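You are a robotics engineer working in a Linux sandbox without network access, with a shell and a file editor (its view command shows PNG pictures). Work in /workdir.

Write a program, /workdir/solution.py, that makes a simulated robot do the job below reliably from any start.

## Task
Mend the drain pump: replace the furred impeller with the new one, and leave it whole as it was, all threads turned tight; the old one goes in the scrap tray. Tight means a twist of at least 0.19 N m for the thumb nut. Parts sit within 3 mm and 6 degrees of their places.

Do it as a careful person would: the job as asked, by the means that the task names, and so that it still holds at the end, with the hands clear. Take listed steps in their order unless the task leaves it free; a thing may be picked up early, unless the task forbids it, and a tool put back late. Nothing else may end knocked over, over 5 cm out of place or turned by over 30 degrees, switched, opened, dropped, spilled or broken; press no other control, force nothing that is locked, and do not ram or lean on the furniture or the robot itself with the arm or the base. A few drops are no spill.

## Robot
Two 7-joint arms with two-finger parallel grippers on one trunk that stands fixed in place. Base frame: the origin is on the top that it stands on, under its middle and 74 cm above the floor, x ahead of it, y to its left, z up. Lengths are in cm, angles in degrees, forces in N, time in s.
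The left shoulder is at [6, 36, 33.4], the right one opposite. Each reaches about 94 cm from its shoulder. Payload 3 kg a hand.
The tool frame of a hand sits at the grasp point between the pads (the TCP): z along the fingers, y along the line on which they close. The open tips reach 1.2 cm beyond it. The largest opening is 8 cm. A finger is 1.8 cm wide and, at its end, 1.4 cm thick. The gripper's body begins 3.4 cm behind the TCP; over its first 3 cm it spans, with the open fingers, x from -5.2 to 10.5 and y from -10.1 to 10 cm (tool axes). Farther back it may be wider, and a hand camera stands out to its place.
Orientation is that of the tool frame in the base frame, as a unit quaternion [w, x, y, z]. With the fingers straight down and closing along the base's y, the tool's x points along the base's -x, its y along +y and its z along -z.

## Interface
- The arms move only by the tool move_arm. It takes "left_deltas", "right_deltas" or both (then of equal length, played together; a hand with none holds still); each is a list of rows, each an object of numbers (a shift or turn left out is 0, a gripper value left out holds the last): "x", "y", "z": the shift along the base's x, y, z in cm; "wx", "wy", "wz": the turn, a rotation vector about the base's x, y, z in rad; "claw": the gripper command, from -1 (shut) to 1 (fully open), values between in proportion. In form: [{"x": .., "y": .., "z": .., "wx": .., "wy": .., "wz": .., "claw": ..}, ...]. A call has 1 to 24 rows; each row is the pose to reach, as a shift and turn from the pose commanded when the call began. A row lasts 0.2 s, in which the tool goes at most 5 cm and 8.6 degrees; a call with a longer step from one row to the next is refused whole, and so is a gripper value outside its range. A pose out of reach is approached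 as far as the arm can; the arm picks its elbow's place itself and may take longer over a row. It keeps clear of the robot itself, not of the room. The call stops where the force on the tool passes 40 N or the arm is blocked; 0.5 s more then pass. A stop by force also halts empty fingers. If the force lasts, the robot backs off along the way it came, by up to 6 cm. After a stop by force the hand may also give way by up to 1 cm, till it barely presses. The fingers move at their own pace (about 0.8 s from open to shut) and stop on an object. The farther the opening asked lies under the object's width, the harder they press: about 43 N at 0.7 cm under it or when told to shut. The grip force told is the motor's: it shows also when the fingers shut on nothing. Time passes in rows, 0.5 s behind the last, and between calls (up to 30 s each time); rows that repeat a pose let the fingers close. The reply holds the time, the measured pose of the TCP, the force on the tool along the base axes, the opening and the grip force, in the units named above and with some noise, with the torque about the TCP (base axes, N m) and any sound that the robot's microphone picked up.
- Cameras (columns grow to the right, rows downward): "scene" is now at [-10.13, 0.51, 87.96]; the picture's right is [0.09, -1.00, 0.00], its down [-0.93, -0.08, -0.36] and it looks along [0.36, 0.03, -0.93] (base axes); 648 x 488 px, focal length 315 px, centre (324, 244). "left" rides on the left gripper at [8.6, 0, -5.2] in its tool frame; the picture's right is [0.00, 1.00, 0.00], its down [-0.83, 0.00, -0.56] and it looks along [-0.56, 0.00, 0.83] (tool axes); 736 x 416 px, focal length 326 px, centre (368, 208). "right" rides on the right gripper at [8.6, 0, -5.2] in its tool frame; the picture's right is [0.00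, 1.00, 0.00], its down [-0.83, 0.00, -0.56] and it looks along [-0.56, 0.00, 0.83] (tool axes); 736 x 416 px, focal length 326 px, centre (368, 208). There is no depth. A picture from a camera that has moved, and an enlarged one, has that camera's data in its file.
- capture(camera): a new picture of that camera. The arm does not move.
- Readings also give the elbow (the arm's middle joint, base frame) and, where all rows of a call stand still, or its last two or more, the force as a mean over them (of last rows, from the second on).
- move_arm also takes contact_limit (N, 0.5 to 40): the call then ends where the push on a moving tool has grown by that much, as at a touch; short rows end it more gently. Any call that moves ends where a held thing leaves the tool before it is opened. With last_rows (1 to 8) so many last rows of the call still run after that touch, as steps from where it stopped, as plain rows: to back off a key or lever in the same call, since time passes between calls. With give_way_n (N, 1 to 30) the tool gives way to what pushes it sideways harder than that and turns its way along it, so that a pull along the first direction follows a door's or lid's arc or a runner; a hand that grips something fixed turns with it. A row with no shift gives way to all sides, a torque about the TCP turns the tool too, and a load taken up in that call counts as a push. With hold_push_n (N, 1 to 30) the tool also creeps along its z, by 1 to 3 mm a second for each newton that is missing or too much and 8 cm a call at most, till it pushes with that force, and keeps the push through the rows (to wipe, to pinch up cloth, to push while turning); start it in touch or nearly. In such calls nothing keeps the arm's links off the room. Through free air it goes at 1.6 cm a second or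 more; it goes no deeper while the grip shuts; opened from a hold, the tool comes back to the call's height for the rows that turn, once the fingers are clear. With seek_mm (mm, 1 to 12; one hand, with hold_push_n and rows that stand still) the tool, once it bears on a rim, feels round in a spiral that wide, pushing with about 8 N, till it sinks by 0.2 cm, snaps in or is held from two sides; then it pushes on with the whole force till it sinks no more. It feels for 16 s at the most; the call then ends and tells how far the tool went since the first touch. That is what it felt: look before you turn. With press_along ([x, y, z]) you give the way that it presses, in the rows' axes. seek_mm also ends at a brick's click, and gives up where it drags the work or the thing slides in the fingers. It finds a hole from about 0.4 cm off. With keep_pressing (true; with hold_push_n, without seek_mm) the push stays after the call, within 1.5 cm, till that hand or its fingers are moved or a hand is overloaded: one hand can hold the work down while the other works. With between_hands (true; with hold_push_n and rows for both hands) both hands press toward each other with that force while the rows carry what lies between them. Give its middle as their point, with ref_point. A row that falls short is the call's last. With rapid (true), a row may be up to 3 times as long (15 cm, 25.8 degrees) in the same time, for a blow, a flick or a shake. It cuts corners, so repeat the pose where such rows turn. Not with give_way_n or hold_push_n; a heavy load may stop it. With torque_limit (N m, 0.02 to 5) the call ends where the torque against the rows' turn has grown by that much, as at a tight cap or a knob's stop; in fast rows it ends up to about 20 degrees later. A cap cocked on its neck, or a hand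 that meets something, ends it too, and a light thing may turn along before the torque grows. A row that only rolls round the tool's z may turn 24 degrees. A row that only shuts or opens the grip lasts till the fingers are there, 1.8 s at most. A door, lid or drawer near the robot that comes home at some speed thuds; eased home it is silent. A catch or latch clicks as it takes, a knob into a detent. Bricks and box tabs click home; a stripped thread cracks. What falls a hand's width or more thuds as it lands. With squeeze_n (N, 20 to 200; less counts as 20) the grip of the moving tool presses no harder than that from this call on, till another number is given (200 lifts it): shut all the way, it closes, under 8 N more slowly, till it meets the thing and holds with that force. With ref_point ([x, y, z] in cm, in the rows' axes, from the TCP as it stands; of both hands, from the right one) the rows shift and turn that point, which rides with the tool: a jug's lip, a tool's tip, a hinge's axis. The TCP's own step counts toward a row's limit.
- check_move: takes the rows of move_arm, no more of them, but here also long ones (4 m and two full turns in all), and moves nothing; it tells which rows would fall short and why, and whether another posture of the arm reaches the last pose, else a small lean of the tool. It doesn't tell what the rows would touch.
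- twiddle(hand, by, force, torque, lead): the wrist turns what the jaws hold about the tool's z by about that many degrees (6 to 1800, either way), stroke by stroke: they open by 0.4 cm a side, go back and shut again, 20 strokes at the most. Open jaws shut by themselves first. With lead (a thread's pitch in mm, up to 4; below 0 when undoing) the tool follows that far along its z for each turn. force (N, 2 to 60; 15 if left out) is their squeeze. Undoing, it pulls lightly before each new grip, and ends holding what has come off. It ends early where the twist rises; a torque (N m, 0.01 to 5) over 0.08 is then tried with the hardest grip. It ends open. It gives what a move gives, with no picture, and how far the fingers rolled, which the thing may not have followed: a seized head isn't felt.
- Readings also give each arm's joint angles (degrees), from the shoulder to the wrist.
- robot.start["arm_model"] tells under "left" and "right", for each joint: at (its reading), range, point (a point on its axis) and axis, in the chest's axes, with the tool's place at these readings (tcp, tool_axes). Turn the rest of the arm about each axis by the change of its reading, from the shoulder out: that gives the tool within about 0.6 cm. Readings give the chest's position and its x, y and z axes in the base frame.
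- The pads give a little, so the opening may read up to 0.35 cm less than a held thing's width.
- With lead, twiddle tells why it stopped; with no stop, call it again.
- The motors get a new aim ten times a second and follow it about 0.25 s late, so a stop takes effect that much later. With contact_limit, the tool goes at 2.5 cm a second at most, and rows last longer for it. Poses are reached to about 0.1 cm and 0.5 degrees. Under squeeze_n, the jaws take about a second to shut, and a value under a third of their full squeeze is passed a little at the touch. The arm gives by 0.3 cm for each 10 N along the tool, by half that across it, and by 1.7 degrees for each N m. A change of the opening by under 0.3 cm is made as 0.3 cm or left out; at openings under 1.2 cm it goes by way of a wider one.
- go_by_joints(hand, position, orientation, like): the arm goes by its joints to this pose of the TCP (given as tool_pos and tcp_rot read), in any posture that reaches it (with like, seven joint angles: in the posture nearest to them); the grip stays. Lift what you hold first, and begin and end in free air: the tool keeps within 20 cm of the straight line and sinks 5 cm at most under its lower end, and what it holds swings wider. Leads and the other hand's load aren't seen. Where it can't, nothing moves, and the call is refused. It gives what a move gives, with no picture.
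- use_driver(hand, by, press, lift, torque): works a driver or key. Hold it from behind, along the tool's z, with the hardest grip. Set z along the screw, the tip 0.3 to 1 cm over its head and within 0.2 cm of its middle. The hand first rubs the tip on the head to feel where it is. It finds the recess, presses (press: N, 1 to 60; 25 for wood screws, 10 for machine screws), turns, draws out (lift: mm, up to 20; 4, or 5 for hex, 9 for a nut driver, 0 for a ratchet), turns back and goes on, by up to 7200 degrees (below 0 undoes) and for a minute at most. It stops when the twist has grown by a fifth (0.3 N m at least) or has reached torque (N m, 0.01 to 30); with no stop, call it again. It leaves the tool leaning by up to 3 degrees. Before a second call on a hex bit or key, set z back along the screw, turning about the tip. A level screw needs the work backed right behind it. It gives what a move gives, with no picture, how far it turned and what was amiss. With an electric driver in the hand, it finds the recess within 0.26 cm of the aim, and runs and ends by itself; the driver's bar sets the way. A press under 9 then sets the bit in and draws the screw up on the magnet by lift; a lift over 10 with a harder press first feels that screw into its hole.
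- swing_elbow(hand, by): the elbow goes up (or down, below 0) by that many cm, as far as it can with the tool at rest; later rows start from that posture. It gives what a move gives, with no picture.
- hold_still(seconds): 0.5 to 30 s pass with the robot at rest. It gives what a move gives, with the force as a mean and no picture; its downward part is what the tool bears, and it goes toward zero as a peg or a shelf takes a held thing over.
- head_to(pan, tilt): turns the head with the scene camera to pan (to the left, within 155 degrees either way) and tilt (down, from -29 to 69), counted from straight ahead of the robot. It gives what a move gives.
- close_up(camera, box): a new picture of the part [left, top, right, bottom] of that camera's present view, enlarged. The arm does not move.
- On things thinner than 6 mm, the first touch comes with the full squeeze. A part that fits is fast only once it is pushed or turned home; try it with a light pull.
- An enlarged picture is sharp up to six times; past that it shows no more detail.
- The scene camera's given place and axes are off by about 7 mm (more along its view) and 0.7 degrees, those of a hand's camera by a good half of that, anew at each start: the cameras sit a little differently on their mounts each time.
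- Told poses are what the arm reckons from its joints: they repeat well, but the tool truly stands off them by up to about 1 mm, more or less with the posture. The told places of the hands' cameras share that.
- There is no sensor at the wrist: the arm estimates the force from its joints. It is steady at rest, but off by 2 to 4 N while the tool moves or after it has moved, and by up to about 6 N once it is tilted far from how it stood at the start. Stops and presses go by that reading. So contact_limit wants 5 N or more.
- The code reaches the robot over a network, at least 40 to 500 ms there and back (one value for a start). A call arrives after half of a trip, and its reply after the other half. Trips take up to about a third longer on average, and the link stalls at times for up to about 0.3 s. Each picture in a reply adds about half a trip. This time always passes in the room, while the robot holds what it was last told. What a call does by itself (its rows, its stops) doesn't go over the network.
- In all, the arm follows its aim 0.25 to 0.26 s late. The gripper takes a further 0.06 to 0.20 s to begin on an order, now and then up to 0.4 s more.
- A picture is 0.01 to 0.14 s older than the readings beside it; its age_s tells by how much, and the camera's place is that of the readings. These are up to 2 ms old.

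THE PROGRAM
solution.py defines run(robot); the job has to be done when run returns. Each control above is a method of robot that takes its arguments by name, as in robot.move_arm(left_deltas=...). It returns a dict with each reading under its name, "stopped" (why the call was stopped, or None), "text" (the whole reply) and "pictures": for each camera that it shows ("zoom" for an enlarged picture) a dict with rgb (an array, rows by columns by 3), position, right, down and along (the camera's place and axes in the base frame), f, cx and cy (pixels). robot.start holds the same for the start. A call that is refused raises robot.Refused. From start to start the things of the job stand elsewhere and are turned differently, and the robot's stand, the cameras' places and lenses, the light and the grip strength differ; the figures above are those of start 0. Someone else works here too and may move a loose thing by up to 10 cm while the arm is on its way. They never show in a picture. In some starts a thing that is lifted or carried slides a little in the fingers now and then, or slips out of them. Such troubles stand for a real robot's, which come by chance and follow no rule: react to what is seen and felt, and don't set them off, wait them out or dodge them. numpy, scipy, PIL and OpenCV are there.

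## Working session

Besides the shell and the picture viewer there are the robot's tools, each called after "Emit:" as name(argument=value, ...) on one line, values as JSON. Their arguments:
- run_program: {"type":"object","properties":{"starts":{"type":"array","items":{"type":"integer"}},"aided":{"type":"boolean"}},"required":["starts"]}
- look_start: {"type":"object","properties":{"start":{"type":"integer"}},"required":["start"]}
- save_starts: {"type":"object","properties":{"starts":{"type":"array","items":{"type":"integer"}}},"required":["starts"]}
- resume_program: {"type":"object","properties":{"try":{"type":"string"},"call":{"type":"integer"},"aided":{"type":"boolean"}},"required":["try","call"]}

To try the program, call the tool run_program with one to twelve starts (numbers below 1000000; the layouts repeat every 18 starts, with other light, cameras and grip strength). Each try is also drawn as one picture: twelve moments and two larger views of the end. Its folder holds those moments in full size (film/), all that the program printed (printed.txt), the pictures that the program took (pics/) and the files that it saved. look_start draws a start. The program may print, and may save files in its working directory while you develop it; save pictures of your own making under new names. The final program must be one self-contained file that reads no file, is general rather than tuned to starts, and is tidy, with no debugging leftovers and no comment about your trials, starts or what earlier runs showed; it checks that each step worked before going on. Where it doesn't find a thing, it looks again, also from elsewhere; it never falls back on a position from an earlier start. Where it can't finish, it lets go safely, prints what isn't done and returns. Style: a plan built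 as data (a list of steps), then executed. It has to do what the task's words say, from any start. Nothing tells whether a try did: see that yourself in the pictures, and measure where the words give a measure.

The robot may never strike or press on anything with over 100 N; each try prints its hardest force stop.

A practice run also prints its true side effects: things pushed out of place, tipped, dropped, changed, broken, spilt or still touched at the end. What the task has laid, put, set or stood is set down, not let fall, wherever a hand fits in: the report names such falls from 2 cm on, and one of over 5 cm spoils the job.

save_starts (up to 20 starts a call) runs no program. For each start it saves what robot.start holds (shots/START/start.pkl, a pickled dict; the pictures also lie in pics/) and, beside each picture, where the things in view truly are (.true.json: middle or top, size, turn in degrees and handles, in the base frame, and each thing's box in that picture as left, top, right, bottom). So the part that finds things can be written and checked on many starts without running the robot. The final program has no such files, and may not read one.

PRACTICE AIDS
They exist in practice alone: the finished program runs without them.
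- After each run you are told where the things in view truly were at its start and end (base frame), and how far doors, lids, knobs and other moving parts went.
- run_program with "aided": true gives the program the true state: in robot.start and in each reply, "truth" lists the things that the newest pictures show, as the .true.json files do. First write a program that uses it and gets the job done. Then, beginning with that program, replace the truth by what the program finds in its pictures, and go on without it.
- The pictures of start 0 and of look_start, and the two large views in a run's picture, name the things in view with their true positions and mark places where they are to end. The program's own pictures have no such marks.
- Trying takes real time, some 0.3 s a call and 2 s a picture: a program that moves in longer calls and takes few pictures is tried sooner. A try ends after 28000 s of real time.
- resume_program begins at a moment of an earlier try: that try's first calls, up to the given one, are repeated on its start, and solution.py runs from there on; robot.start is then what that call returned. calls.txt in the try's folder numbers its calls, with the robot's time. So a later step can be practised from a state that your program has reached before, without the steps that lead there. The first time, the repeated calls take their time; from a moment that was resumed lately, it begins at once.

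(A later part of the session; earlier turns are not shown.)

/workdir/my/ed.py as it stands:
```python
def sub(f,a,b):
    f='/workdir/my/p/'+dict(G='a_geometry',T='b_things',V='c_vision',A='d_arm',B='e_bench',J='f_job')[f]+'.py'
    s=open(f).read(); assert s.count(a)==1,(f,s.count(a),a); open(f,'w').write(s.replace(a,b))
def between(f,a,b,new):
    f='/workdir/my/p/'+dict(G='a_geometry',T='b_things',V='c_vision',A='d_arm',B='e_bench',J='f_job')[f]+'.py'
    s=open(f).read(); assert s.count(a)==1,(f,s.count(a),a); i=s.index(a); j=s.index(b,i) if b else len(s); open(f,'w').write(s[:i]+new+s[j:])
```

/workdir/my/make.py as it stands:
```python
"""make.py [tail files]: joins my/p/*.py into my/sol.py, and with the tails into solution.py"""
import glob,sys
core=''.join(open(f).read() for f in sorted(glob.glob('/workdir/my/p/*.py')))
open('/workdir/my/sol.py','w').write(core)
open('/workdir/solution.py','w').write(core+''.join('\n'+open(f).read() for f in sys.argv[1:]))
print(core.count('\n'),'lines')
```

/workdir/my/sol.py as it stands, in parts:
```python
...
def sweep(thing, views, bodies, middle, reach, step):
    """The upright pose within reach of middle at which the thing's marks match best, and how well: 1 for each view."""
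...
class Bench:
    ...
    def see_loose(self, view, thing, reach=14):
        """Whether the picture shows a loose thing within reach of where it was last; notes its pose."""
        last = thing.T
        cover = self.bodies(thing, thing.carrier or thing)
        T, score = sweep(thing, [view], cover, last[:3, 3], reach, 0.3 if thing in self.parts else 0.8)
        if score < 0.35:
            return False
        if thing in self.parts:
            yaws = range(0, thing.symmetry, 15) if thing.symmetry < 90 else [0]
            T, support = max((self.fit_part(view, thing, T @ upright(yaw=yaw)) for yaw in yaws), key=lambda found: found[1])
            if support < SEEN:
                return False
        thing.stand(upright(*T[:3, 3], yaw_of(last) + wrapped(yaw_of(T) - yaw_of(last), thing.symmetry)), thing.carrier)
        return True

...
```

View /workdir/runs/024_start1/film.png

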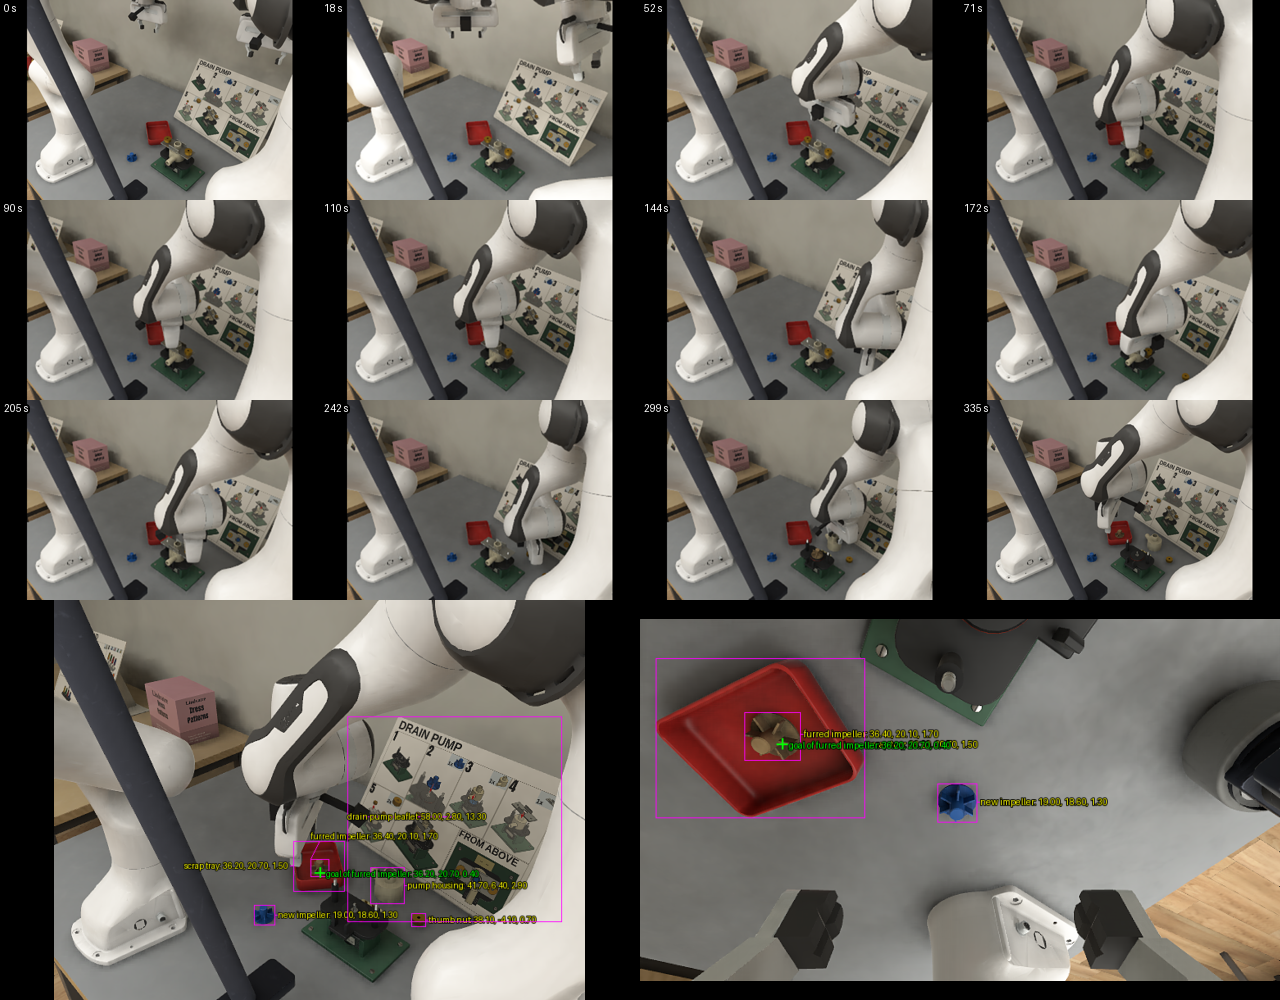

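```bash
cd /workdir && cat > my/lg.sh <<'EOF'
#!/bin/bash
# lg.sh run fromcall tocall [grep -v pattern]: compact log
awk -v a=$2 -v b=$3 '{n=substr($1,2)+0; if(n>=a&&n<=b) print}' runs/$1*/log.txt | grep -v "${4:-ZZZZ}" | sed -E "s/ cpu[0-9.]+//; s/'contact_limit'/cl/; s/'//g; s/  +/ /g; s/, /,/g" | cut -c1-${W:-170}
EOF
chmod +x my/lg.sh; my/lg.sh 024 64 85 "true pump h\|true clamp\|true furr\| pic"; echo ......; my/lg.sh 024 125 205 "true thumb\| pic"
```

```text
[64 123s] mv r 2 [26.03,6.66,13.12] F [2.7,1.4,-7.5] Tz -0.01 w 2.41 g 40.8 j [47,8,17,-192] e 64 
[65 124s] mv r 1 [26.03,6.66,13.12] F [0.8,-0.8,0.4] Tz -0.03 w 2.41 g 41.3 j [47,8,17,-192] e 64 
[66 125s] mv r 1 [26.03,6.66,13.11] F [0.66,-0.51,0.28] Tz -0.03 w 2.99 g 0.1 j [47,8,17,-192] e 64 
[67 128s] mv r 14 [25.92,6.67,13.05] F [0.8,0.4,0.6] Tz 0.14 w 2.99 g 0.1 j [79,8,-14,102] e 64 
[68 130s] mv r 1 {squeeze_n: 200} [25.95,6.64,13.13] F [0.8,-0.78,0.43] Tz 0.05 w 2.41 g 41.3 j [79,8,-14,102] e 64 
[69 133s] mv r 14 [26.0,6.69,13.21] F [-0.1,1.3,0.6] Tz 0.01 w 2.41 g 40.5 j [50,8,14,-192] e 64 
[70 134s] mv r 2 [25.99,6.68,13.42] F [0.1,1.6,-1.2] Tz 0.0 w 2.41 g 40.5 j [50,8,14,-192] e 64 
[71 135s] mv r 1 [26.0,6.71,13.2] F [0.3,0.9,2.5] Tz 0.01 w 2.41 g 41.3 j [50,8,14,-192] e 63 
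[72 137s] mv r 7 {cl: 10} [25.96,6.68,15.65] F [0.7,0.5,-2.0] Tz -0.08 w 2.41 g 40.9 j [50,5,15,-193] e 64 
[73 138s] mv r 3 [25.94,6.71,19.18] F [1.2,1.3,-2.6] Tz -0.02 w 2.41 g 41.0 j [49,0,16,-195] e 65 
[76 144s] mv r 21 [34.99,-13.01,7.46] F [-0.5,1.6,0.3] Tz -0.05 w 2.41 g 41.2 j [38,7,1,-72] e 64 
[77 144s] true thumb nut [35.0,-13.0,6.7] in tool [-0. -0.01 0.76] -142.0 0
[77 144s] hold fit [-0.03,0.0,0.03,-0.4,-0.0] 0.94
[77 144s] check_hold left nut slid=False (-0.07 0.00 1.48 y80.0 l0.4)
[78 147s] mv r 9 {cl: 6} [34.96,-13.0,4.19] F [-1.9,-0.3,-0.7] Tz 0.0 w 2.41 g 41.3 j [41,14,-2,-71] e 62 
[79 149s] mv r 9 {cl: 6} [34.95,-13.03,1.46] F [-1.0,0.1,-0.6] Tz 0.03 w 2.41 g 41.0 j [40,20,-1,-71] e 60 row 8 (right hand): the force on the tool changed by as much as
[80 150s] mv r 1 [34.95,-13.03,1.45] F [-0.96,0.05,-0.07] Tz 0.04 w 2.99 g 0.0 j [40,20,-1,-71] e 60 
[81 152s] mv r 4 [34.95,-13.03,7.47] F [1.7,0.5,-2.0] Tz -0.06 w 2.99 g 0.1 j [40,6,-2,-70] e 64 
[82 152s] true thumb nut [34.9,-13.0,0.7] in tool [-0.1 0.06 6.77] -142.0 0
[82 152s] sweep left nut (34.88 -12.84 -0.00 y3.0 l0.0) 0.99
[82 152s] best_fit [0.06,-0.15,-0.0,-0.01,-0.0,0.01] 1.00
[82 152s] see_loose left nut True (34.94 -12.98 -0.00 y-150.0 l0.0)
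[82 152s] ==== unscrew right nut
[83 152s] choose right nut (right,array([105.,-0.,0.]))
[85 154s] mv r 8 [25.97,-2.59,18.58] F [0.7,-1.6,-0.7] Tz -0.05 w 2.99 g 0.1 j [50,-12,10,-48] e 66 
......
[125 230s] mv r 1 [25.99,-2.52,13.17] F [0.0,-0.3,0.7] Tz 0.04 w 2.38 g 41.6 j [40,-3,20,-197] e 65 
[126 232s] mv r 7 {cl: 10} [25.97,-2.59,15.6] F [0.2,-0.2,-2.1] Tz -0.03 w 2.38 g 41.2 j [41,-8,19,-199] e 66 
[127 234s] mv r 3 [25.96,-2.59,19.18] F [-0.3,-3.0,-3.2] Tz -0.11 w 2.38 g 41.2 j [42,-14,18,-201] e 66 
[130 239s] mv r 17 [38.03,-3.97,7.43] F [-2.3,-0.7,0.9] Tz -0.08 w 2.38 g 40.9 j [35,15,8,-84] e 62 
[131 239s] hold fit [-0.09,-0.0,0.06,-0.06,-0.0] 0.92
[131 239s] best_fit [-0.17,0.01,0.0,0.09,-0.84,0.01] 0.94
[131 239s] check_hold right nut slid=True (-0.20 0.01 1.50 y74.3 l0.8)
[132 242s] mv r 9 {cl: 6} [38.15,-4.07,4.2] F [0.3,-0.5,1.4] Tz 0.07 w 2.38 g 40.9 j [38,21,5,-81] e 60 
[133 244s] mv r 10 {cl: 6} [38.12,-4.19,1.44] F [-0.5,-0.2,2.6] Tz 0.05 w 2.38 g 40.8 j [39,26,4,-79] e 58 row 8 (right hand): the force on the tool changed by as much as
[134 245s] mv r 1 [38.1,-4.16,1.44] F [0.0,0.14,1.9] Tz 0.06 w 2.99 g 0.0 j [39,26,4,-79] e 58 
[135 246s] mv r 4 [38.07,-4.14,7.46] F [-0.8,1.2,-0.8] Tz -0.17 w 2.99 g 0.1 j [35,15,8,-82] e 62 
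[136 246s] sweep right nut (37.93 -3.97 0.00 y6.0 l0.0) 1.00
[136 246s] best_fit [0.13,-0.14,0.0,0.01,0.01,-0.02] 0.98
[136 246s] see_loose right nut True (38.07 -4.10 0.00 y-120.0 l0.0)
[136 246s] ==== take_off clamp plate
[137 246s] choose clamp plate (right,array([90.,-0.,0.]))
[139 249s] mv r 8 [25.92,2.01,18.48] F [0.9,-1.7,-1.1] Tz -0.03 w 6.49 g 0.0 j [44,-6,19,-30] e 66 
[140 249s] true pump housing [24.4,2.0,9.9] in tool [-0.01 1.53 8.58] -90.0 0
[140 249s] true clamp plate [26.1,2.1,11.6] in tool [-0.1 -0.17 6.88] -90.0 0
[140 249s] best_fit [-0.0,0.01,-0.0,-0.0,0.0,-0.08] 0.83
[140 249s] refresh_pump (26.01 2.04 -0.00 y-0.3 l0.0)
[140 249s] best_fit [0.08,0.03,0.04,0.04,-0.02,0.22] 0.93
[140 249s] see_on_pump clamp plate True (26.09 2.07 10.74 y-0.1 l0.0)
[141 252s] mv r 9 {cl: 8.0} [26.16,2.1,15.1] F [0.8,-0.8,1.6] Tz 0.01 w 6.49 g 0.0 j [43,0,19,-28] e 65 
[142 254s] mv r 8 {cl: 8.0} [26.1,2.06,12.55] F [-0.3,-0.6,0.3] Tz 0.06 w 6.49 g 0.1 j [43,4,19,-27] e 64 
[143 254s] true pump housing [24.4,2.0,9.9] in tool [0.07 1.69 2.66] -90.0 0
[143 254s] true clamp plate [26.1,2.1,11.6] in tool [-0.03 -0.01 0.95] -90.0 0
[143 254s] best_fit [-0.01,0.07,-0.05,0.04,0.0,-0.06] 0.89
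[144 256s] mv r 1 {squeeze_n: 200} [26.1,2.06,12.55] F [-0.23,-0.44,0.6] Tz 0.04 w 4.32 g 41.2 j [43,4,19,-27] e 64 
[145 258s] mv r 7 {cl: 15} [26.12,2.07,15.05] F [-0.7,-0.8,-1.4] Tz -0.12 w 4.32 g 40.7 j [43,0,19,-29] e 65 
[146 259s] mv r 3 [26.06,2.02,18.58] F [0.6,-1.1,-2.2] Tz -0.07 w 4.32 g 41.0 j [43,-6,19,-31] e 66 
[149 264s] mv r 15 [43.9,-28.03,7.86] F [-1.5,-0.2,0.3] Tz 0.05 w 4.32 g 40.3 j [16,8,-3,-19] e 64 
[150 264s] true clamp plate [43.9,-28.0,6.9] in tool [-0.01 0.03 0.96] -150.0 0
[150 264s] hold fit [0.01,-0.0,0.0,-0.21,0.0] 0.94
[150 264s] check_hold clamp plate slid=False (-0.08 -0.00 1.91 y-89.7 l0.3)
[151 267s] mv r 9 {cl: 6} [43.96,-27.91,4.6] F [-1.6,-1.2,1.0] Tz 0.1 w 4.32 g 40.7 j [14,14,-1,-22] e 62 
[152 269s] mv r 9 {cl: 6} [43.99,-28.0,1.85] F [-0.6,0.5,0.4] Tz 0.01 w 4.32 g 40.9 j [13,20,0,-23] e 60 row 9 (right hand): the force on the tool changed by as much as w
[153 271s] mv r 1 [43.98,-28.0,1.85] F [-0.56,0.58,0.41] Tz 0.02 w 6.53 g 0.1 j [13,20,0,-23] e 60 
[154 272s] mv r 4 [43.93,-28.05,7.86] F [0.8,0.8,-2.0] Tz -0.05 w 6.53 g 0.1 j [16,8,-3,-20] e 64 
[155 272s] true clamp plate [44.0,-28.0,0.9] in tool [-0.13 -0.03 6.96] -150.0 0
[155 272s] sweep clamp plate (44.16 -27.91 0.00 y120.0 l0.0) 0.97
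[155 272s] best_fit [0.04,0.14,-0.01,-0.02,-0.0,-0.14] 0.95
[155 272s] see_loose clamp plate True (44.02 -27.94 -0.01 y-60.1 l0.0)
[155 272s] ==== take_off pump housing
[156 272s] choose pump housing (right,array([105.,-0.,0.]))
[158 277s] mv r 15 [26.0,2.04,18.12] F [-0.1,-1.2,-0.8] Tz 0.02 w 4.22 g 0.0 j [42,-5,21,-45] e 66 
[159 277s] true pump housing [24.4,2.0,9.9] in tool [-0.36 1.51 8.23] -90.0 0
[159 277s] best_fit [-0.01,-0.01,-0.0,-0.0,0.0,0.05] 0.88
[159 277s] refresh_pump (26.00 2.03 -0.00 y-0.2 l0.0)
[159 277s] best_fit [0.0,-0.03,0.03,-0.01,-0.02,0.15] 0.98
[159 277s] see_on_pump pump housing True (26.00 2.01 7.02 y-0.1 l0.0)
[160 280s] mv r 9 {cl: 8.0} [26.0,2.01,14.84] F [1.4,0.3,2.3] Tz 0.03 w 4.22 g 0.0 j [41,0,21,-43] e 65 
[161 282s] mv r 8 {cl: 8.0} [26.03,2.05,12.16] F [2.0,-0.5,2.4] Tz 0.13 w 4.22 g 0.1 j [41,5,20,-39] e 64 
[162 282s] true pump housing [24.4,2.0,9.9] in tool [-0.39 1.6 2.25] -90.0 0
[162 282s] best_fit [0.0,0.04,-0.03,-0.02,-0.08,-0.1] 0.94
[163 284s] mv r 1 {squeeze_n: 200} [26.03,2.04,12.16] F [1.52,-0.28,1.9] Tz 0.08 w 2.55 g 40.8 j [41,5,20,-39] e 64 
[164 286s] mv r 7 {cl: 15} [25.98,2.0,14.64] F [-0.2,-0.8,-3.7] Tz -0.08 w 2.55 g 40.7 j [41,0,21,-42] e 65 
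[165 287s] mv r 3 [26.03,2.04,18.21] F [-0.1,-0.2,-2.5] Tz -0.02 w 2.55 g 40.9 j [42,-5,21,-45] e 66 
[168 293s] mv r 19 [40.95,5.05,11.18] F [-0.4,-0.4,-0.1] Tz -0.05 w 2.55 g 41.8 j [36,20,13,70] e 60 
[169 293s] true pump housing [41.7,6.5,8.9] in tool [-0.37 1.59 2.28] 151.0 0
[169 293s] hold fit [-0.0,0.03,0.16,-0.22,-0.14] 0.83
[169 293s] check_hold pump housing slid=False (-0.04 0.02 5.19 y-74.8 l0.3)
[170 296s] mv r 10 {cl: 6} [41.05,5.01,7.95] F [0.0,-0.4,0.7] Tz -0.03 w 2.55 g 40.7 j [37,24,12,71] e 59 
[171 298s] mv r 9 {cl: 6} [40.98,5.13,5.17] F [-1.2,-1.4,2.1] Tz -0.1 w 2.55 g 41.1 j [38,28,11,72] e 57 row 9 (right hand): the force on the tool changed by as much as w
[172 299s] mv r 1 [40.96,5.05,5.18] F [-1.25,-0.63,1.04] Tz -0.08 w 4.25 g 0.1 j [38,28,11,72] e 57 
[173 300s] mv r 4 [40.95,5.01,11.13] F [1.9,-1.0,1.3] Tz 0.03 w 4.25 g 0.0 j [36,20,13,70] e 60 
[174 300s] true pump housing [41.7,6.4,2.9] in tool [-0.43 1.59 8.22] 150.0 0
[174 300s] sweep pump housing (41.11 4.93 -0.00 y-113.0 l0.0) 1.00
[174 300s] best_fit [-0.03,-0.2,-0.0,0.01,-0.02,-6.87] 0.93
[174 300s] see_loose pump housing True (40.94 5.03 -0.00 y-119.9 l0.0)
[174 300s] ==== look_at scrap tray
[177 306s] mv r 17 [38.81,12.49,19.63] F [1.6,-1.5,-1.9] Tz -0.18 w 7.99 g 0.1 j [22,20,35,-38] e 61 
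[178 306s] sweep scrap tray (36.57 20.34 0.00 y49.3 l0.0) 1.00
[178 306s] see_loose scrap tray True (36.57 20.34 0.00 y49.3 l0.0)
[178 306s] ==== scrap furred impeller
[179 306s] choose furred impeller (right,array([120.,-0.,0.]))
[181 310s] mv r 8 [25.99,1.94,16.38] F [1.5,1.1,-1.3] Tz -0.06 w 2.96 g 0.1 j [19,-4,44,-61] e 65 
[182 310s] true furred impeller [26.0,2.0,9.0] in tool [-0.02 -0.02 7.38] -90.0 0
[182 310s] best_fit [0.01,-0.0,-0.0,0.0,0.0,0.03] 0.83
[182 310s] refresh_pump (26.01 2.03 -0.00 y-0.2 l0.0)
[182 310s] best_fit [-0.0,-0.0,0.03,0.0,0.0,0.1] 0.89
[182 310s] see_on_pump furred impeller True (26.00 2.03 7.72 y-0.1 l0.0)
[183 313s] mv r 10 {cl: 8.0} [26.03,2.03,13.05] F [-0.2,0.3,1.4] Tz 0.01 w 2.96 g 0.1 j [19,4,43,-54] e 64 
[184 315s] mv r 8 {cl: 8.0} [25.99,2.09,10.36] F [-0.7,0.5,2.1] Tz 0.1 w 2.96 g 0.1 j [21,10,38,-46] e 63 
[185 315s] true furred impeller [26.0,2.0,9.0] in tool [0.08 0.04 1.36] -90.0 0
[185 315s] best_fit [-0.03,-0.01,-0.04,-0.0,-0.03,-0.37] 0.85
[186 316s] mv r 1 {squeeze_n: 200} [25.98,2.08,10.36] F [-0.76,0.39,2.07] Tz 0.08 w 1.39 g 41.3 j [21,10,38,-45] e 63 
[187 318s] mv r 7 {cl: 38} [25.96,2.06,12.88] F [0.2,-0.1,-1.0] Tz -0.01 w 1.39 g 40.7 j [19,4,42,-52] e 64 
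[188 319s] mv r 3 [25.98,2.03,16.35] F [-0.8,-1.6,-1.4] Tz -0.12 w 1.39 g 41.3 j [19,-3,44,-60] e 65 
[191 323s] mv r 12 [36.53,20.46,9.02] F [-1.4,-3.1,1.6] Tz 0.02 w 1.39 g 40.9 j [33,40,31,-30] e 53 
[192 323s] true furred impeller [36.5,20.4,7.6] in tool [0.04 0.05 1.42] -100.0 0
[192 323s] hold fit [0.0,0.0,-0.02,-0.08,-0.37] 0.85
[192 323s] check_hold furred impeller slid=False (0.03 0.00 2.68 y-59.7 l0.4)
[192 323s] sweep scrap tray (36.37 20.14 0.00 y46.3 l0.0) 0.87
[192 323s] see_loose scrap tray True (36.37 20.14 0.00 y46.3 l0.0)
[193 326s] mv r 9 {cl: 6} [36.37,20.17,5.83] F [-1.8,-1.6,2.0] Tz 0.11 w 1.39 g 41.4 j [35,43,28,-26] e 51 
[194 328s] mv r 9 {cl: 6} [36.37,20.21,3.08] F [0.5,-0.5,-0.3] Tz 0.1 w 1.39 g 41.0 j [36,46,26,-25] e 50 row 9 (right hand): the force on the tool changed by as much as 
[195 329s] mv r 1 [36.37,20.2,3.07] F [0.6,-0.57,-0.45] Tz 0.13 w 2.99 g 0.0 j [36,46,26,-25] e 50 
[196 330s] mv r 4 [36.32,20.16,9.09] F [0.6,-1.8,-1.3] Tz -0.08 w 2.99 g 0.1 j [34,39,30,-27] e 53 
[197 330s] true furred impeller [36.4,20.1,1.7] in tool [ 0.04 -0.05 7.39] -103.0 0
[197 330s] sweep furred impeller (36.35 20.11 0.40 y18.2 l0.0) 1.00
[197 330s] best_fit [0.06,0.06,0.0,0.0,0.0,2.56] 0.60
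[197 330s] best_fit [0.07,0.04,0.0,-0.0,-0.01,13.3] 0.86
[197 330s] best_fit [0.08,0.02,0.0,-0.0,-0.0,-1.56] 0.86
[197 330s] best_fit [0.09,-0.0,-0.0,0.0,0.01,-8.47] 0.68
[197 330s] see_loose furred impeller True (36.39 20.18 0.40 y-13.5 l0.0)
[197 330s] ==== look_at new impeller
[200 334s] mv r 9 [22.89,11.18,19.55] F [0.3,0.3,-0.5] Tz -0.12 w 7.99 g 0.0 j [21,6,50,-44] e 64 
```

```bash
cd /workdir && ls -la --time-style=full-iso runs/024_start1/ | head -8 && python3 - <<'EOF'
import sys; sys.path.insert(0,'my')
from ed import *
sub('B','''        T, score = sweep(thing, [view], cover, last[:3, 3], reach, 0.3 if thing in self.parts else 0.8)
''','''        T, score = sweep(thing, [view], cover, last[:3, 3], reach, max(0.3, reach / 70) if thing in self.parts else 0.8)
''')
EOF
python3 my/make.py my/t_log.py
```

```text
total 1588
drwxr-xr-x  4 agent agent    4096 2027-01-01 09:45:34.435171641 +0000 .
drwxr-xr-x 57 agent agent    4096 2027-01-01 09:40:26.187158640 +0000 ..
-rw-r--r--  1 agent agent    4095 1970-01-01 00:00:00.000000000 +0000 calls.txt
drwxr-xr-x  2 agent agent    4096 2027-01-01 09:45:34.419171640 +0000 film
-rw-r--r--  1 agent agent 1368176 1970-01-01 00:00:00.000000000 +0000 film.png
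-rw-r--r--  1 agent agent   26048 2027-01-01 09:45:19.087170994 +0000 log.txt
drwxr-xr-x  2 agent agent    4096 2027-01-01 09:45:19.079383687 +0000 pics
1344 lines
```

Emit:
run_program(starts=[1,4], aided=true)

```text
start 1: the program ran to its end; ended at 1053 s after 729 calls; force stops 0; side effects: none; picture: runs/025_start1/film.png
truly, at the start (base frame, cm): new impeller middle [19.0, 18.6, 1.3], turned -126.0 degrees; pump housing middle [24.4, 2.0, 9.9], turned -90.0 degrees; clamp plate middle [26.0, 2.0, 11.6], turned -90.0 degrees; thumb nut middle [26.0, 6.6, 11.8], turned -90.0 degrees; thumb nut middle [26.0, -2.6, 11.8], turned -90.0 degrees; scrap tray top [36.2, 20.7, 0.4], turned -129.0 degrees; drain pump leaflet middle [58.0, 2.8, 13.3], turned -97.0 degrees
truly, at the end (base frame, cm): new impeller middle [26.0, 2.0, 9.0], turned -150.0 degrees; pump housing middle [24.4, 2.0, 9.9], turned -89.0 degrees; clamp plate middle [26.0, 1.9, 11.6], turned -89.0 degrees; thumb nut middle [26.0, 6.6, 11.8], turned -149.0 degrees; thumb nut middle [26.0, -2.6, 11.8], turned 178.0 degrees; furred impeller middle [36.5, 20.0, 1.7], turned -99.0 degrees; scrap tray top [36.2, 20.7, 0.4], turned -129.0 degrees
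press on new impeller: the new impeller doesn't sit in its place
screw on left nut: the right arm was stopped: stopped in row 3 (right hand): the held thing left the tool; the commanded pose is now the measured one
screw on right nut: the right nut doesn't come tight
screw on right nut: the right nut doesn't come tight
The pump is mended.

start 4: the program ran to its end; ended at 410 s after 264 calls; force stops 0; side effects: none; picture: runs/025_start4/film.png
truly, at the start (base frame, cm): new impeller middle [19.5, 17.2, 1.3], turned -96.0 degrees; pump housing middle [29.4, 2.0, 9.9], turned -90.0 degrees; clamp plate middle [31.0, 2.0, 11.6], turned -90.0 degrees; thumb nut middle [31.0, 6.6, 11.8], turned -90.0 degrees; thumb nut middle [31.0, -2.6, 11.8], turned -90.0 degrees; scrap tray top [43.7, 22.5, 0.4], turned -6.0 degrees; drain pump leaflet middle [54.7, -8.5, 13.3], turned -73.0 degrees; scrap tray middle [43.7, 22.5, 1.5], turned -6.0 degrees; pump spares box middle [64.0, -48.0, 6.0], turned -99.0 degrees
truly, at the end (base frame, cm): new impeller middle [31.0, 2.0, 9.0], turned -90.0 degrees; pump housing middle [29.4, 2.0, 9.9], turned -90.0 degrees; clamp plate middle [35.9, 11.9, 1.3], turned -4.0 degrees; thumb nut middle [33.9, -13.1, 0.7], turned -180.0 degrees; thumb nut middle [28.0, 23.0, 0.7], turned -97.0 degrees; furred impeller middle [43.7, 22.0, 1.7], turned -128.0 degrees; scrap tray top [43.7, 22.5, 0.4], turned -6.0 degrees
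take off clamp plate: the right arm was stopped: stopped in row 7 (right hand): the held thing left the tool; the commanded pose is now the measured one
seat clamp plate: no hand can get at the clamp plate
seat clamp plate: no hand can get at the clamp plate
seat clamp plate: no hand can get at the clamp plate
seat clamp plate: no hand can get at the clamp plate
seat clamp plate: no hand can get at the clamp plate
Not done: seat clamp plate, screw on left nut, screw on right nut, stand clear
```

```bash
cd /workdir; grep -n "====\|!!!!" runs/025_start1/log.txt | cut -c1-150; W=150 my/lg.sh 025_start1 200 300 "true thumb\| pic\|best_fit\|true furr"
```

```text
1:[0 0s] ==== get_ready
40:[28 51s] ==== unscrew left nut
112:[82 149s] ==== unscrew right nut
184:[136 244s] ==== take_off clamp plate
218:[155 269s] ==== take_off pump housing
249:[174 297s] ==== look_at scrap tray
254:[178 302s] ==== scrap furred impeller
291:[197 327s] ==== look_at new impeller
300:[201 332s] ==== press_on new impeller
338:[222 360s] !!!! TROUBLE the new impeller doesn't sit in its place
341:[224 364s] ==== press_on new impeller
377:[245 389s] ==== seat pump housing
420:[268 418s] ==== seat clamp plate
457:[287 446s] ==== screw_on left nut
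475:[297 460s] !!!! TROUBLE the right arm was stopped: stopped in row 3 (right hand): the held thing left the tool; the commanded pose is now the meas
478:[299 464s] ==== screw_on left nut
590:[390 610s] ==== screw_on right nut
728:[516 795s] !!!! TROUBLE the right nut doesn't come tight
731:[518 800s] ==== screw_on right nut
893:[666 972s] !!!! TROUBLE the right nut doesn't come tight
896:[668 977s] ==== screw_on right nut
977:[726 1044s] ==== stand_clear
[200 332s] mv r 9 [22.87,11.5,19.59] F [0.6,-0.1,-1.4] Tz -0.05 w 7.99 g 0.0 j [18,7,52,-43] e 64 
[201 332s] sweep new impeller (19.07 18.42 0.00 y35.7 l0.0) 1.00
[201 332s] see_loose new impeller True (19.00 18.56 -0.00 y24.0 l0.0)
[201 332s] ==== press_on new impeller
[202 332s] choose new impeller (right,array([159.,-0.,0.]))
[204 335s] mv r 7 [18.99,18.59,8.66] F [-0.1,-1.4,1.2] Tz -0.03 w 2.96 g 0.0 j [33,34,42,-57] e 56 
[205 335s] true new impeller [19.0,18.6,1.3] in tool [ 0. -0.04 7.36] -126.0 0
[205 335s] sweep new impeller (19.29 18.63 -0.00 y2.0 l0.0) 1.00
[205 335s] see_loose new impeller True (18.98 18.58 -0.00 y24.3 l0.0)
[206 339s] mv r 10 {cl: 8.0} [19.0,18.61,5.34] F [-0.2,-1.1,0.4] Tz 0.01 w 2.96 g 0.1 j [36,38,38,-55] e 54 
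[207 341s] mv r 8 {cl: 8.0} [18.91,18.56,2.64] F [0.8,0.1,1.3] Tz 0.0 w 2.96 g 0.1 j [39,42,35,-52] e 53 
[208 341s] true new impeller [19.0,18.6,1.3] in tool [ 0.07 -0.06 1.34] -126.0 0
[209 342s] mv r 1 {squeeze_n: 200} [18.91,18.56,2.65] F [0.75,0.19,1.45] Tz -0.01 w 1.39 g 41.2 j [39,41,35,-52] e 53 
[210 344s] mv r 7 {cl: 38} [18.91,18.59,5.19] F [0.1,-1.6,-1.9] Tz -0.15 w 1.39 g 40.9 j [37,38,38,-54] e 54 
[211 346s] mv r 3 [18.97,18.53,8.64] F [-0.9,-2.8,-1.5] Tz -0.06 w 1.39 g 41.2 j [33,34,42,-57] e 56 
[214 348s] mv r 11 [26.03,1.95,16.42] F [-1.1,-2.0,1.2] Tz -0.01 w 1.36 g 41.2 j [5,-5,58,-78] e 65 
[215 348s] true new impeller [26.0,1.9,15.0] in tool [0.01 0.06 1.42] -160.0 0
[215 348s] hold fit [0.02,0.02,0.09,-0.13,0.23] 0.7
[215 348s] check_hold new impeller slid=False (0.03 0.02 2.69 y-44.6 l0.2)
[215 348s] refresh_pump (26.00 2.02 0.01 y-0.0 l0.0)
[216 351s] mv r 10 {cl: 6} [25.98,2.04,13.09] F [0.9,-0.3,0.7] Tz -0.02 w 1.36 g 40.9 j [4,5,57,-66] e 64 
[217 353s] mv r 7 {cl: 6} [25.99,2.07,11.41] F [2.0,-1.0,0.5] Tz -0.01 w 1.39 g 40.7 j [7,10,52,-60] e 64 row 6 (right hand): the force on the tool ch
[218 356s] mv r 12 {hold_push_n: 30} [25.99,2.08,10.37] F [-3.46,-7.42,24.57] Tz 0.0 w 1.39 g 40.6 j [10,12,49,-56] e 63 
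[219 357s] mv r 2 [25.99,2.08,10.37] F [1.1,1.7,-3.3] Tz -0.01 w 1.39 g 40.6 j [10,12,49,-56] e 63 
[220 358s] mv r 1 [25.97,2.08,10.48] F [0.62,0.82,-1.68] Tz -0.05 w 2.99 g 0.1 j [9,12,49,-56] e 63 
[221 360s] mv r 5 [26.0,2.05,16.53] F [1.6,-1.7,0.1] Tz -0.15 w 2.99 g 0.0 j [4,-5,59,-79] e 65 
[222 360s] true new impeller [26.0,2.0,9.0] in tool [0.03 0.06 7.53] -160.0 0
[222 360s] refresh_pump (26.03 1.98 0.01 y0.0 l0.0)
[222 360s] see_on_pump new impeller True (26.05 2.00 7.77 y-9.4 l0.0)
[222 360s] !!!! TROUBLE the new impeller doesnt sit in its place
[223 361s] mv r 1 [26.02,2.05,16.52] F [1.67,-1.73,0.23] Tz -0.17 w 3.57 g 0.0 j [4,-5,60,-79] e 65 
[224 364s] mv r 9 {cl: 15} [25.99,2.08,19.98] F [-1.6,-0.6,-2.4] Tz -0.13 w 3.57 g 0.1 j [7,-14,57,-86] e 65 
[224 364s] ==== press_on new impeller
[225 364s] choose new impeller (right,array([96.,0.,0.]))
[227 366s] mv r 7 [26.04,2.02,16.44] F [0.1,0.3,1.3] Tz 0.09 w 2.99 g 0.0 j [-5,-7,68,-42] e 65 
[228 366s] true new impeller [26.0,2.0,9.0] in tool [0.03 0.03 7.44] -160.0 0
[228 366s] refresh_pump (26.01 2.03 0.01 y-0.1 l0.0)
[228 366s] see_on_pump new impeller True (26.02 2.05 7.73 y-9.5 l0.0)
[229 369s] mv r 10 {cl: 8.0} [25.98,2.06,13.04] F [0.2,0.5,0.4] Tz 0.0 w 2.99 g 0.0 j [-8,8,68,-21] e 64 
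[230 371s] mv r 8 {cl: 8.0} [26.08,2.07,10.37] F [-0.2,0.5,3.1] Tz 0.02 w 2.99 g 0.1 j [1,15,56,-13] e 63 
[231 371s] true new impeller [26.0,2.0,9.0] in tool [0.06 0.08 1.37] -160.0 0
[232 372s] mv r 1 {squeeze_n: 200} [26.05,2.06,10.37] F [-1.3,0.12,3.27] Tz 0.04 w 1.39 g 41.1 j [1,15,56,-13] e 63 
[233 374s] mv r 7 {cl: 38} [26.12,2.04,12.84] F [-0.3,0.0,-1.4] Tz -0.07 w 1.39 g 41.7 j [-7,9,66,-21] e 64 
[234 376s] mv r 3 [26.03,2.07,16.41] F [0.6,-0.4,-1.0] Tz -0.15 w 1.39 g 41.3 j [-10,-8,74,-43] e 65 
[237 377s] mv r 4 [26.01,2.03,16.36] F [-0.8,-0.3,0.6] Tz -0.11 w 1.39 g 41.2 j [-8,-7,72,-51] e 65 
[238 377s] true new impeller [26.0,2.0,14.9] in tool [0.02 0.02 1.46] -151.0 2
[238 377s] hold fit [0.01,0.0,-0.03,-0.96,0.55] 0.84
[238 377s] check_hold new impeller slid=False (-0.02 0.00 2.70 y-74.3 l0.9)
[238 377s] refresh_pump (26.00 2.01 0.01 y-0.1 l0.0)
[239 380s] mv r 9 {cl: 6} [26.05,2.11,13.09] F [0.3,-0.3,-0.3] Tz -0.06 w 1.39 g 41.1 j [-7,9,67,-30] e 64 
[240 382s] mv r 7 {cl: 6} [25.98,2.04,11.29] F [1.3,0.7,-1.3] Tz 0.03 w 1.39 g 41.1 j [-1,13,59,-24] e 63 row 7 (right hand): the force on the tool ch
[241 385s] mv r 12 {hold_push_n: 30} [26.0,2.11,10.31] F [-1.84,-3.85,24.68] Tz -0.06 w 1.39 g 41.2 j [2,15,55,-21] e 63 
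[242 386s] mv r 2 [26.0,2.1,10.31] F [2.2,8.2,-5.6] Tz -0.06 w 1.39 g 41.1 j [2,15,55,-21] e 63 
[243 388s] mv r 1 [26.0,2.1,10.31] F [0.85,1.36,-0.17] Tz -0.05 w 2.99 g 0.2 j [2,15,55,-21] e 63 
[244 389s] mv r 4 [26.01,2.02,16.38] F [0.0,-0.4,-2.5] Tz -0.12 w 2.99 g 0.1 j [-8,-7,72,-52] e 65 
[245 389s] true new impeller [26.0,2.0,9.0] in tool [-0.07 0.02 7.38] -150.0 0
[245 389s] refresh_pump (25.99 2.00 0.01 y-0.1 l0.0)
[245 389s] see_on_pump new impeller True (26.01 2.02 7.79 y-0.0 l0.0)
[245 389s] ==== seat pump housing
[246 389s] choose pump housing (right,array([37.,-0.,0.]))
[248 392s] mv r 11 [41.01,4.97,11.07] F [-1.4,-1.6,0.7] Tz -0.06 w 4.18 g 0.1 j [10,25,38,31] e 59 
[249 392s] true pump housing [41.8,6.4,2.9] in tool [-1.54 0.63 8.16] 150.0 0
[249 392s] sweep pump housing (41.06 4.89 0.00 y-112.0 l0.0) 1.00
[249 392s] see_loose pump housing True (40.96 5.03 -0.00 y-120.0 l0.0)
[250 392s] choose pump housing (right,array([45.,-0.,0.]))
[252 396s] mv r 4 [40.95,5.06,11.17] F [-0.6,-0.4,-1.0] Tz -0.03 w 4.18 g 0.0 j [9,25,39,24] e 59 
[253 396s] true pump housing [41.8,6.4,2.9] in tool [-1.51 0.34 8.28] 150.0 0
[253 396s] sweep pump housing (40.97 5.03 -0.00 y-118.0 l0.0) 1.00
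[253 396s] see_loose pump housing True (40.95 5.05 0.00 y-120.0 l0.0)
[254 400s] mv r 10 {cl: 8.0} [41.04,5.04,7.81] F [0.4,-0.9,1.8] Tz 0.05 w 4.18 g 0.1 j [12,30,35,27] e 58 
[255 402s] mv r 8 {cl: 8.0} [40.96,5.07,5.23] F [0.0,-1.1,1.9] Tz 0.03 w 4.18 g 0.0 j [15,33,32,29] e 56 
[256 402s] true pump housing [41.8,6.4,2.9] in tool [-1.52 0.34 2.34] 150.0 0
[257 403s] mv r 1 {squeeze_n: 200} [40.95,5.08,5.24] F [0.45,-1.11,2.24] Tz 0.01 w 2.52 g 40.9 j [15,33,32,29] e 56 
[258 405s] mv r 7 {cl: 15} [40.91,5.06,7.67] F [-0.6,0.3,-2.1] Tz -0.02 w 2.52 g 40.8 j [12,30,36,28] e 57 
[259 406s] mv r 3 [40.95,5.0,11.19] F [1.4,1.1,-2.0] Tz -0.02 w 2.52 g 41.7 j [8,26,40,24] e 59 
[262 411s] mv r 20 [26.02,1.99,18.19] F [0.0,-1.2,0.2] Tz 0.0 w 2.52 g 41.2 j [7,-9,57,-113] e 65 
[263 411s] true new impeller [26.0,2.0,9.0] in tool [-0.04 0.02 9.19] -150.0 0
[263 411s] true pump housing [24.4,2.0,15.9] in tool [-1.58 0.4 2.29] -90.0 0
[263 411s] hold fit [0.01,0.01,0.11,-0.09,-0.0] 0.88
[263 411s] check_hold pump housing slid=False (-0.01 -0.00 5.25 y-14.1 l0.1)
[263 411s] refresh_pump (26.00 2.00 0.01 y-0.1 l0.0)
[264 414s] mv r 9 {cl: 6} [25.95,2.03,14.96] F [-1.0,-0.2,1.6] Tz 0.01 w 2.52 g 41.2 j [3,-1,59,-104] e 65 
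[265 416s] mv r 9 {cl: 6} [26.06,2.0,12.24] F [-0.8,0.4,0.7] Tz -0.04 w 2.52 g 41.4 j [5,8,55,-94] e 64 row 8 (right hand): the force on the tool chan
[266 417s] mv r 1 [26.06,1.99,12.24] F [-0.55,-0.03,1.23] Tz -0.04 w 4.22 g 0.2 j [5,8,55,-94] e 64 
[267 418s] mv r 5 [26.06,2.03,18.2] F [-1.7,0.0,-0.8] Tz -0.03 w 4.22 g 0.1 j [6,-9,58,-113] e 65 
[268 418s] true new impeller [26.0,2.0,9.0] in tool [-0.02 0.02 9.2 ] -150.0 0
[268 418s] true pump housing [24.4,2.0,9.9] in tool [-1.57 0.41 8.31] -89.0 0
[268 418s] refresh_pump (25.99 2.00 0.01 y-0.1 l0.0)
[268 418s] see_on_pump pump housing True (26.05 2.01 7.00 y0.9 l0.1)
[268 418s] ==== seat clamp plate
[269 418s] choose clamp plate (right,array([30.,-0.,0.]))
[271 424s] mv r 20 [43.98,-28.03,7.7] F [-0.7,0.1,1.4] Tz -0.09 w 6.53 g 0.1 j [-31,11,38,-1] e 63 
[272 424s] true clamp plate [44.0,-28.0,0.9] in tool [-0.02 0.01 6.8 ] -150.0 0
[272 424s] sweep clamp plate (44.10 -27.98 -0.01 y120.0 l0.0) 0.95
[272 424s] see_loose clamp plate True (43.95 -28.02 -0.02 y-60.5 l0.0)
[273 428s] mv r 9 {cl: 8.0} [43.94,-28.02,4.47] F [0.3,-0.7,0.4] Tz -0.09 w 6.53 g 0.1 j [-22,17,25,9] e 61 
[274 430s] mv r 8 {cl: 8.0} [43.99,-28.0,1.71] F [0.4,-0.9,1.1] Tz 0.02 w 6.53 g 0.1 j [-14,23,16,16] e 60 
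[275 430s] true clamp plate [44.0,-28.0,0.9] in tool [-0.01 -0.01 0.81] -150.0 0
[276 432s] mv r 1 {squeeze_n: 200} [43.98,-28.01,1.72] F [0.23,-1.01,1.54] Tz 0.04 w 4.32 g 40.6 j [-14,23,16,16] e 60 
[277 434s] mv r 7 {cl: 15} [44.0,-27.97,4.21] F [-0.1,-0.3,-1.8] Tz -0.05 w 4.32 g 41.1 j [-21,18,24,10] e 61 
[278 435s] mv r 3 [43.95,-28.06,7.76] F [-0.4,0.5,-3.0] Tz -0.1 w 4.32 g 40.8 j [-30,10,37,-1] e 63 
[281 439s] mv r 15 [26.01,2.01,18.54] F [1.4,-1.4,-0.4] Tz -0.08 w 4.32 g 40.7 j [-2,-13,67,-42] e 65 
[282 439s] true new impeller [26.0,2.0,9.0] in tool [-0.03 0.05 9.54] -150.0 0
[282 439s] true pump housing [24.4,2.0,9.9] in tool [-0.03 1.65 8.63] -89.0 0
[282 439s] true clamp plate [26.0,2.0,17.7] in tool [0.01 0.01 0.84] -90.0 0
[282 439s] hold fit [-0.0,-0.0,-0.11,0.04,-0.25] 0.78
[282 439s] check_hold clamp plate slid=False (-0.04 0.00 1.77 y-90.1 l0.1)
[282 439s] refresh_pump (25.96 2.03 0.01 y-0.1 l0.0)
[283 442s] mv r 10 {cl: 6} [25.94,1.94,15.14] F [0.3,-0.9,0.7] Tz -0.02 w 4.32 g 41.1 j [-11,-3,74,-32] e 65 
[284 444s] mv r 9 {cl: 6} [26.01,2.04,12.43] F [1.9,0.4,1.4] Tz -0.07 w 4.32 g 40.3 j [-7,10,66,-13] e 64 row 8 (right hand): the force on the tool ch
[285 445s] mv r 1 [26.0,2.04,12.42] F [1.76,0.39,1.44] Tz -0.1 w 6.53 g 0.1 j [-7,10,66,-13] e 64 
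[286 446s] mv r 4 [25.96,2.03,18.46] F [-0.5,0.3,-2.3] Tz -0.13 w 6.53 g 0.1 j [-3,-14,68,-43] e 65 
[287 446s] true new impeller [26.0,2.0,9.0] in tool [ 0.08 -0.04 9.46] -150.0 0
[287 446s] true pump housing [24.4,2.0,9.9] in tool [0.08 1.56 8.56] -89.0 0
[287 446s] true clamp plate [26.0,2.1,11.6] in tool [-0.03 -0.04 6.86] -90.0 0
[287 446s] refresh_pump (25.98 2.03 0.01 y-0.1 l0.0)
[287 446s] see_on_pump clamp plate True (25.99 2.05 10.71 y-0.2 l0.0)
[287 446s] ==== screw_on left nut
[288 446s] choose left nut (right,array([90.,-0.,0.]))
[290 450s] mv r 9 [34.98,-13.13,7.46] F [1.6,-0.2,0.3] Tz 0.03 w 3.03 g 0.1 j [-16,11,46,-29] e 63 
[291 450s] sweep left nut (34.94 -12.93 -0.00 y-2.0 l0.0) 0.99
[291 450s] see_loose left nut True (34.94 -13.08 -0.00 y-150.0 l0.0)
[292 453s] mv r 10 {cl: 8.0} [34.97,-13.07,4.19] F [-0.9,-1.9,0.2] Tz 0.0 w 3.03 g 0.1 j [-4,18,31,-16] e 61 
[293 455s] mv r 8 {cl: 8.0} [34.97,-13.06,1.53] F [1.6,-1.9,1.0] Tz 0.0 w 3.03 g 0.0 j [3,24,23,-9] e 59 
[295 456s] mv r 1 {squeeze_n: 200} [34.99,-13.07,1.48] F [0.74,-1.71,0.62] Tz -0.03 w 2.38 g 40.6 j [3,24,23,-9] e 59 
[296 458s] mv r 7 {cl: 10} [34.98,-13.09,3.97] F [0.2,-1.8,-1.8] Tz -0.05 w 2.38 g 41.2 j [-4,19,31,-17] e 61 
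[297 460s] mv r 3 [34.96,-13.05,7.47] F [-0.1,-1.0,-0.8] Tz -0.04 w 0.0 g 30.3 j [-16,11,48,-30] e 63 row 3 (right hand): the held thing left the tool
[297 460s] !!!! TROUBLE the right arm was stopped: stopped in row 3 (right hand): the held thing left the tool; the commanded pose is now the measured
[298 461s] mv r 1 [34.96,-13.04,7.47] F [-0.23,-0.87,-0.85] Tz -0.05 w 2.99 g 0.0 j [-16,11,47,-30] e 63 
[299 464s] mv r 14 {cl: 15} [35.0,-13.07,13.47] F [0.8,-1.5,-2.4] Tz -0.02 w 2.99 g 0.0 j [-20,-12,63,-69] e 65 
[299 464s] ==== screw_on left nut
[300 464s] choose left nut (right,array([90.,-0.,0.]))
```

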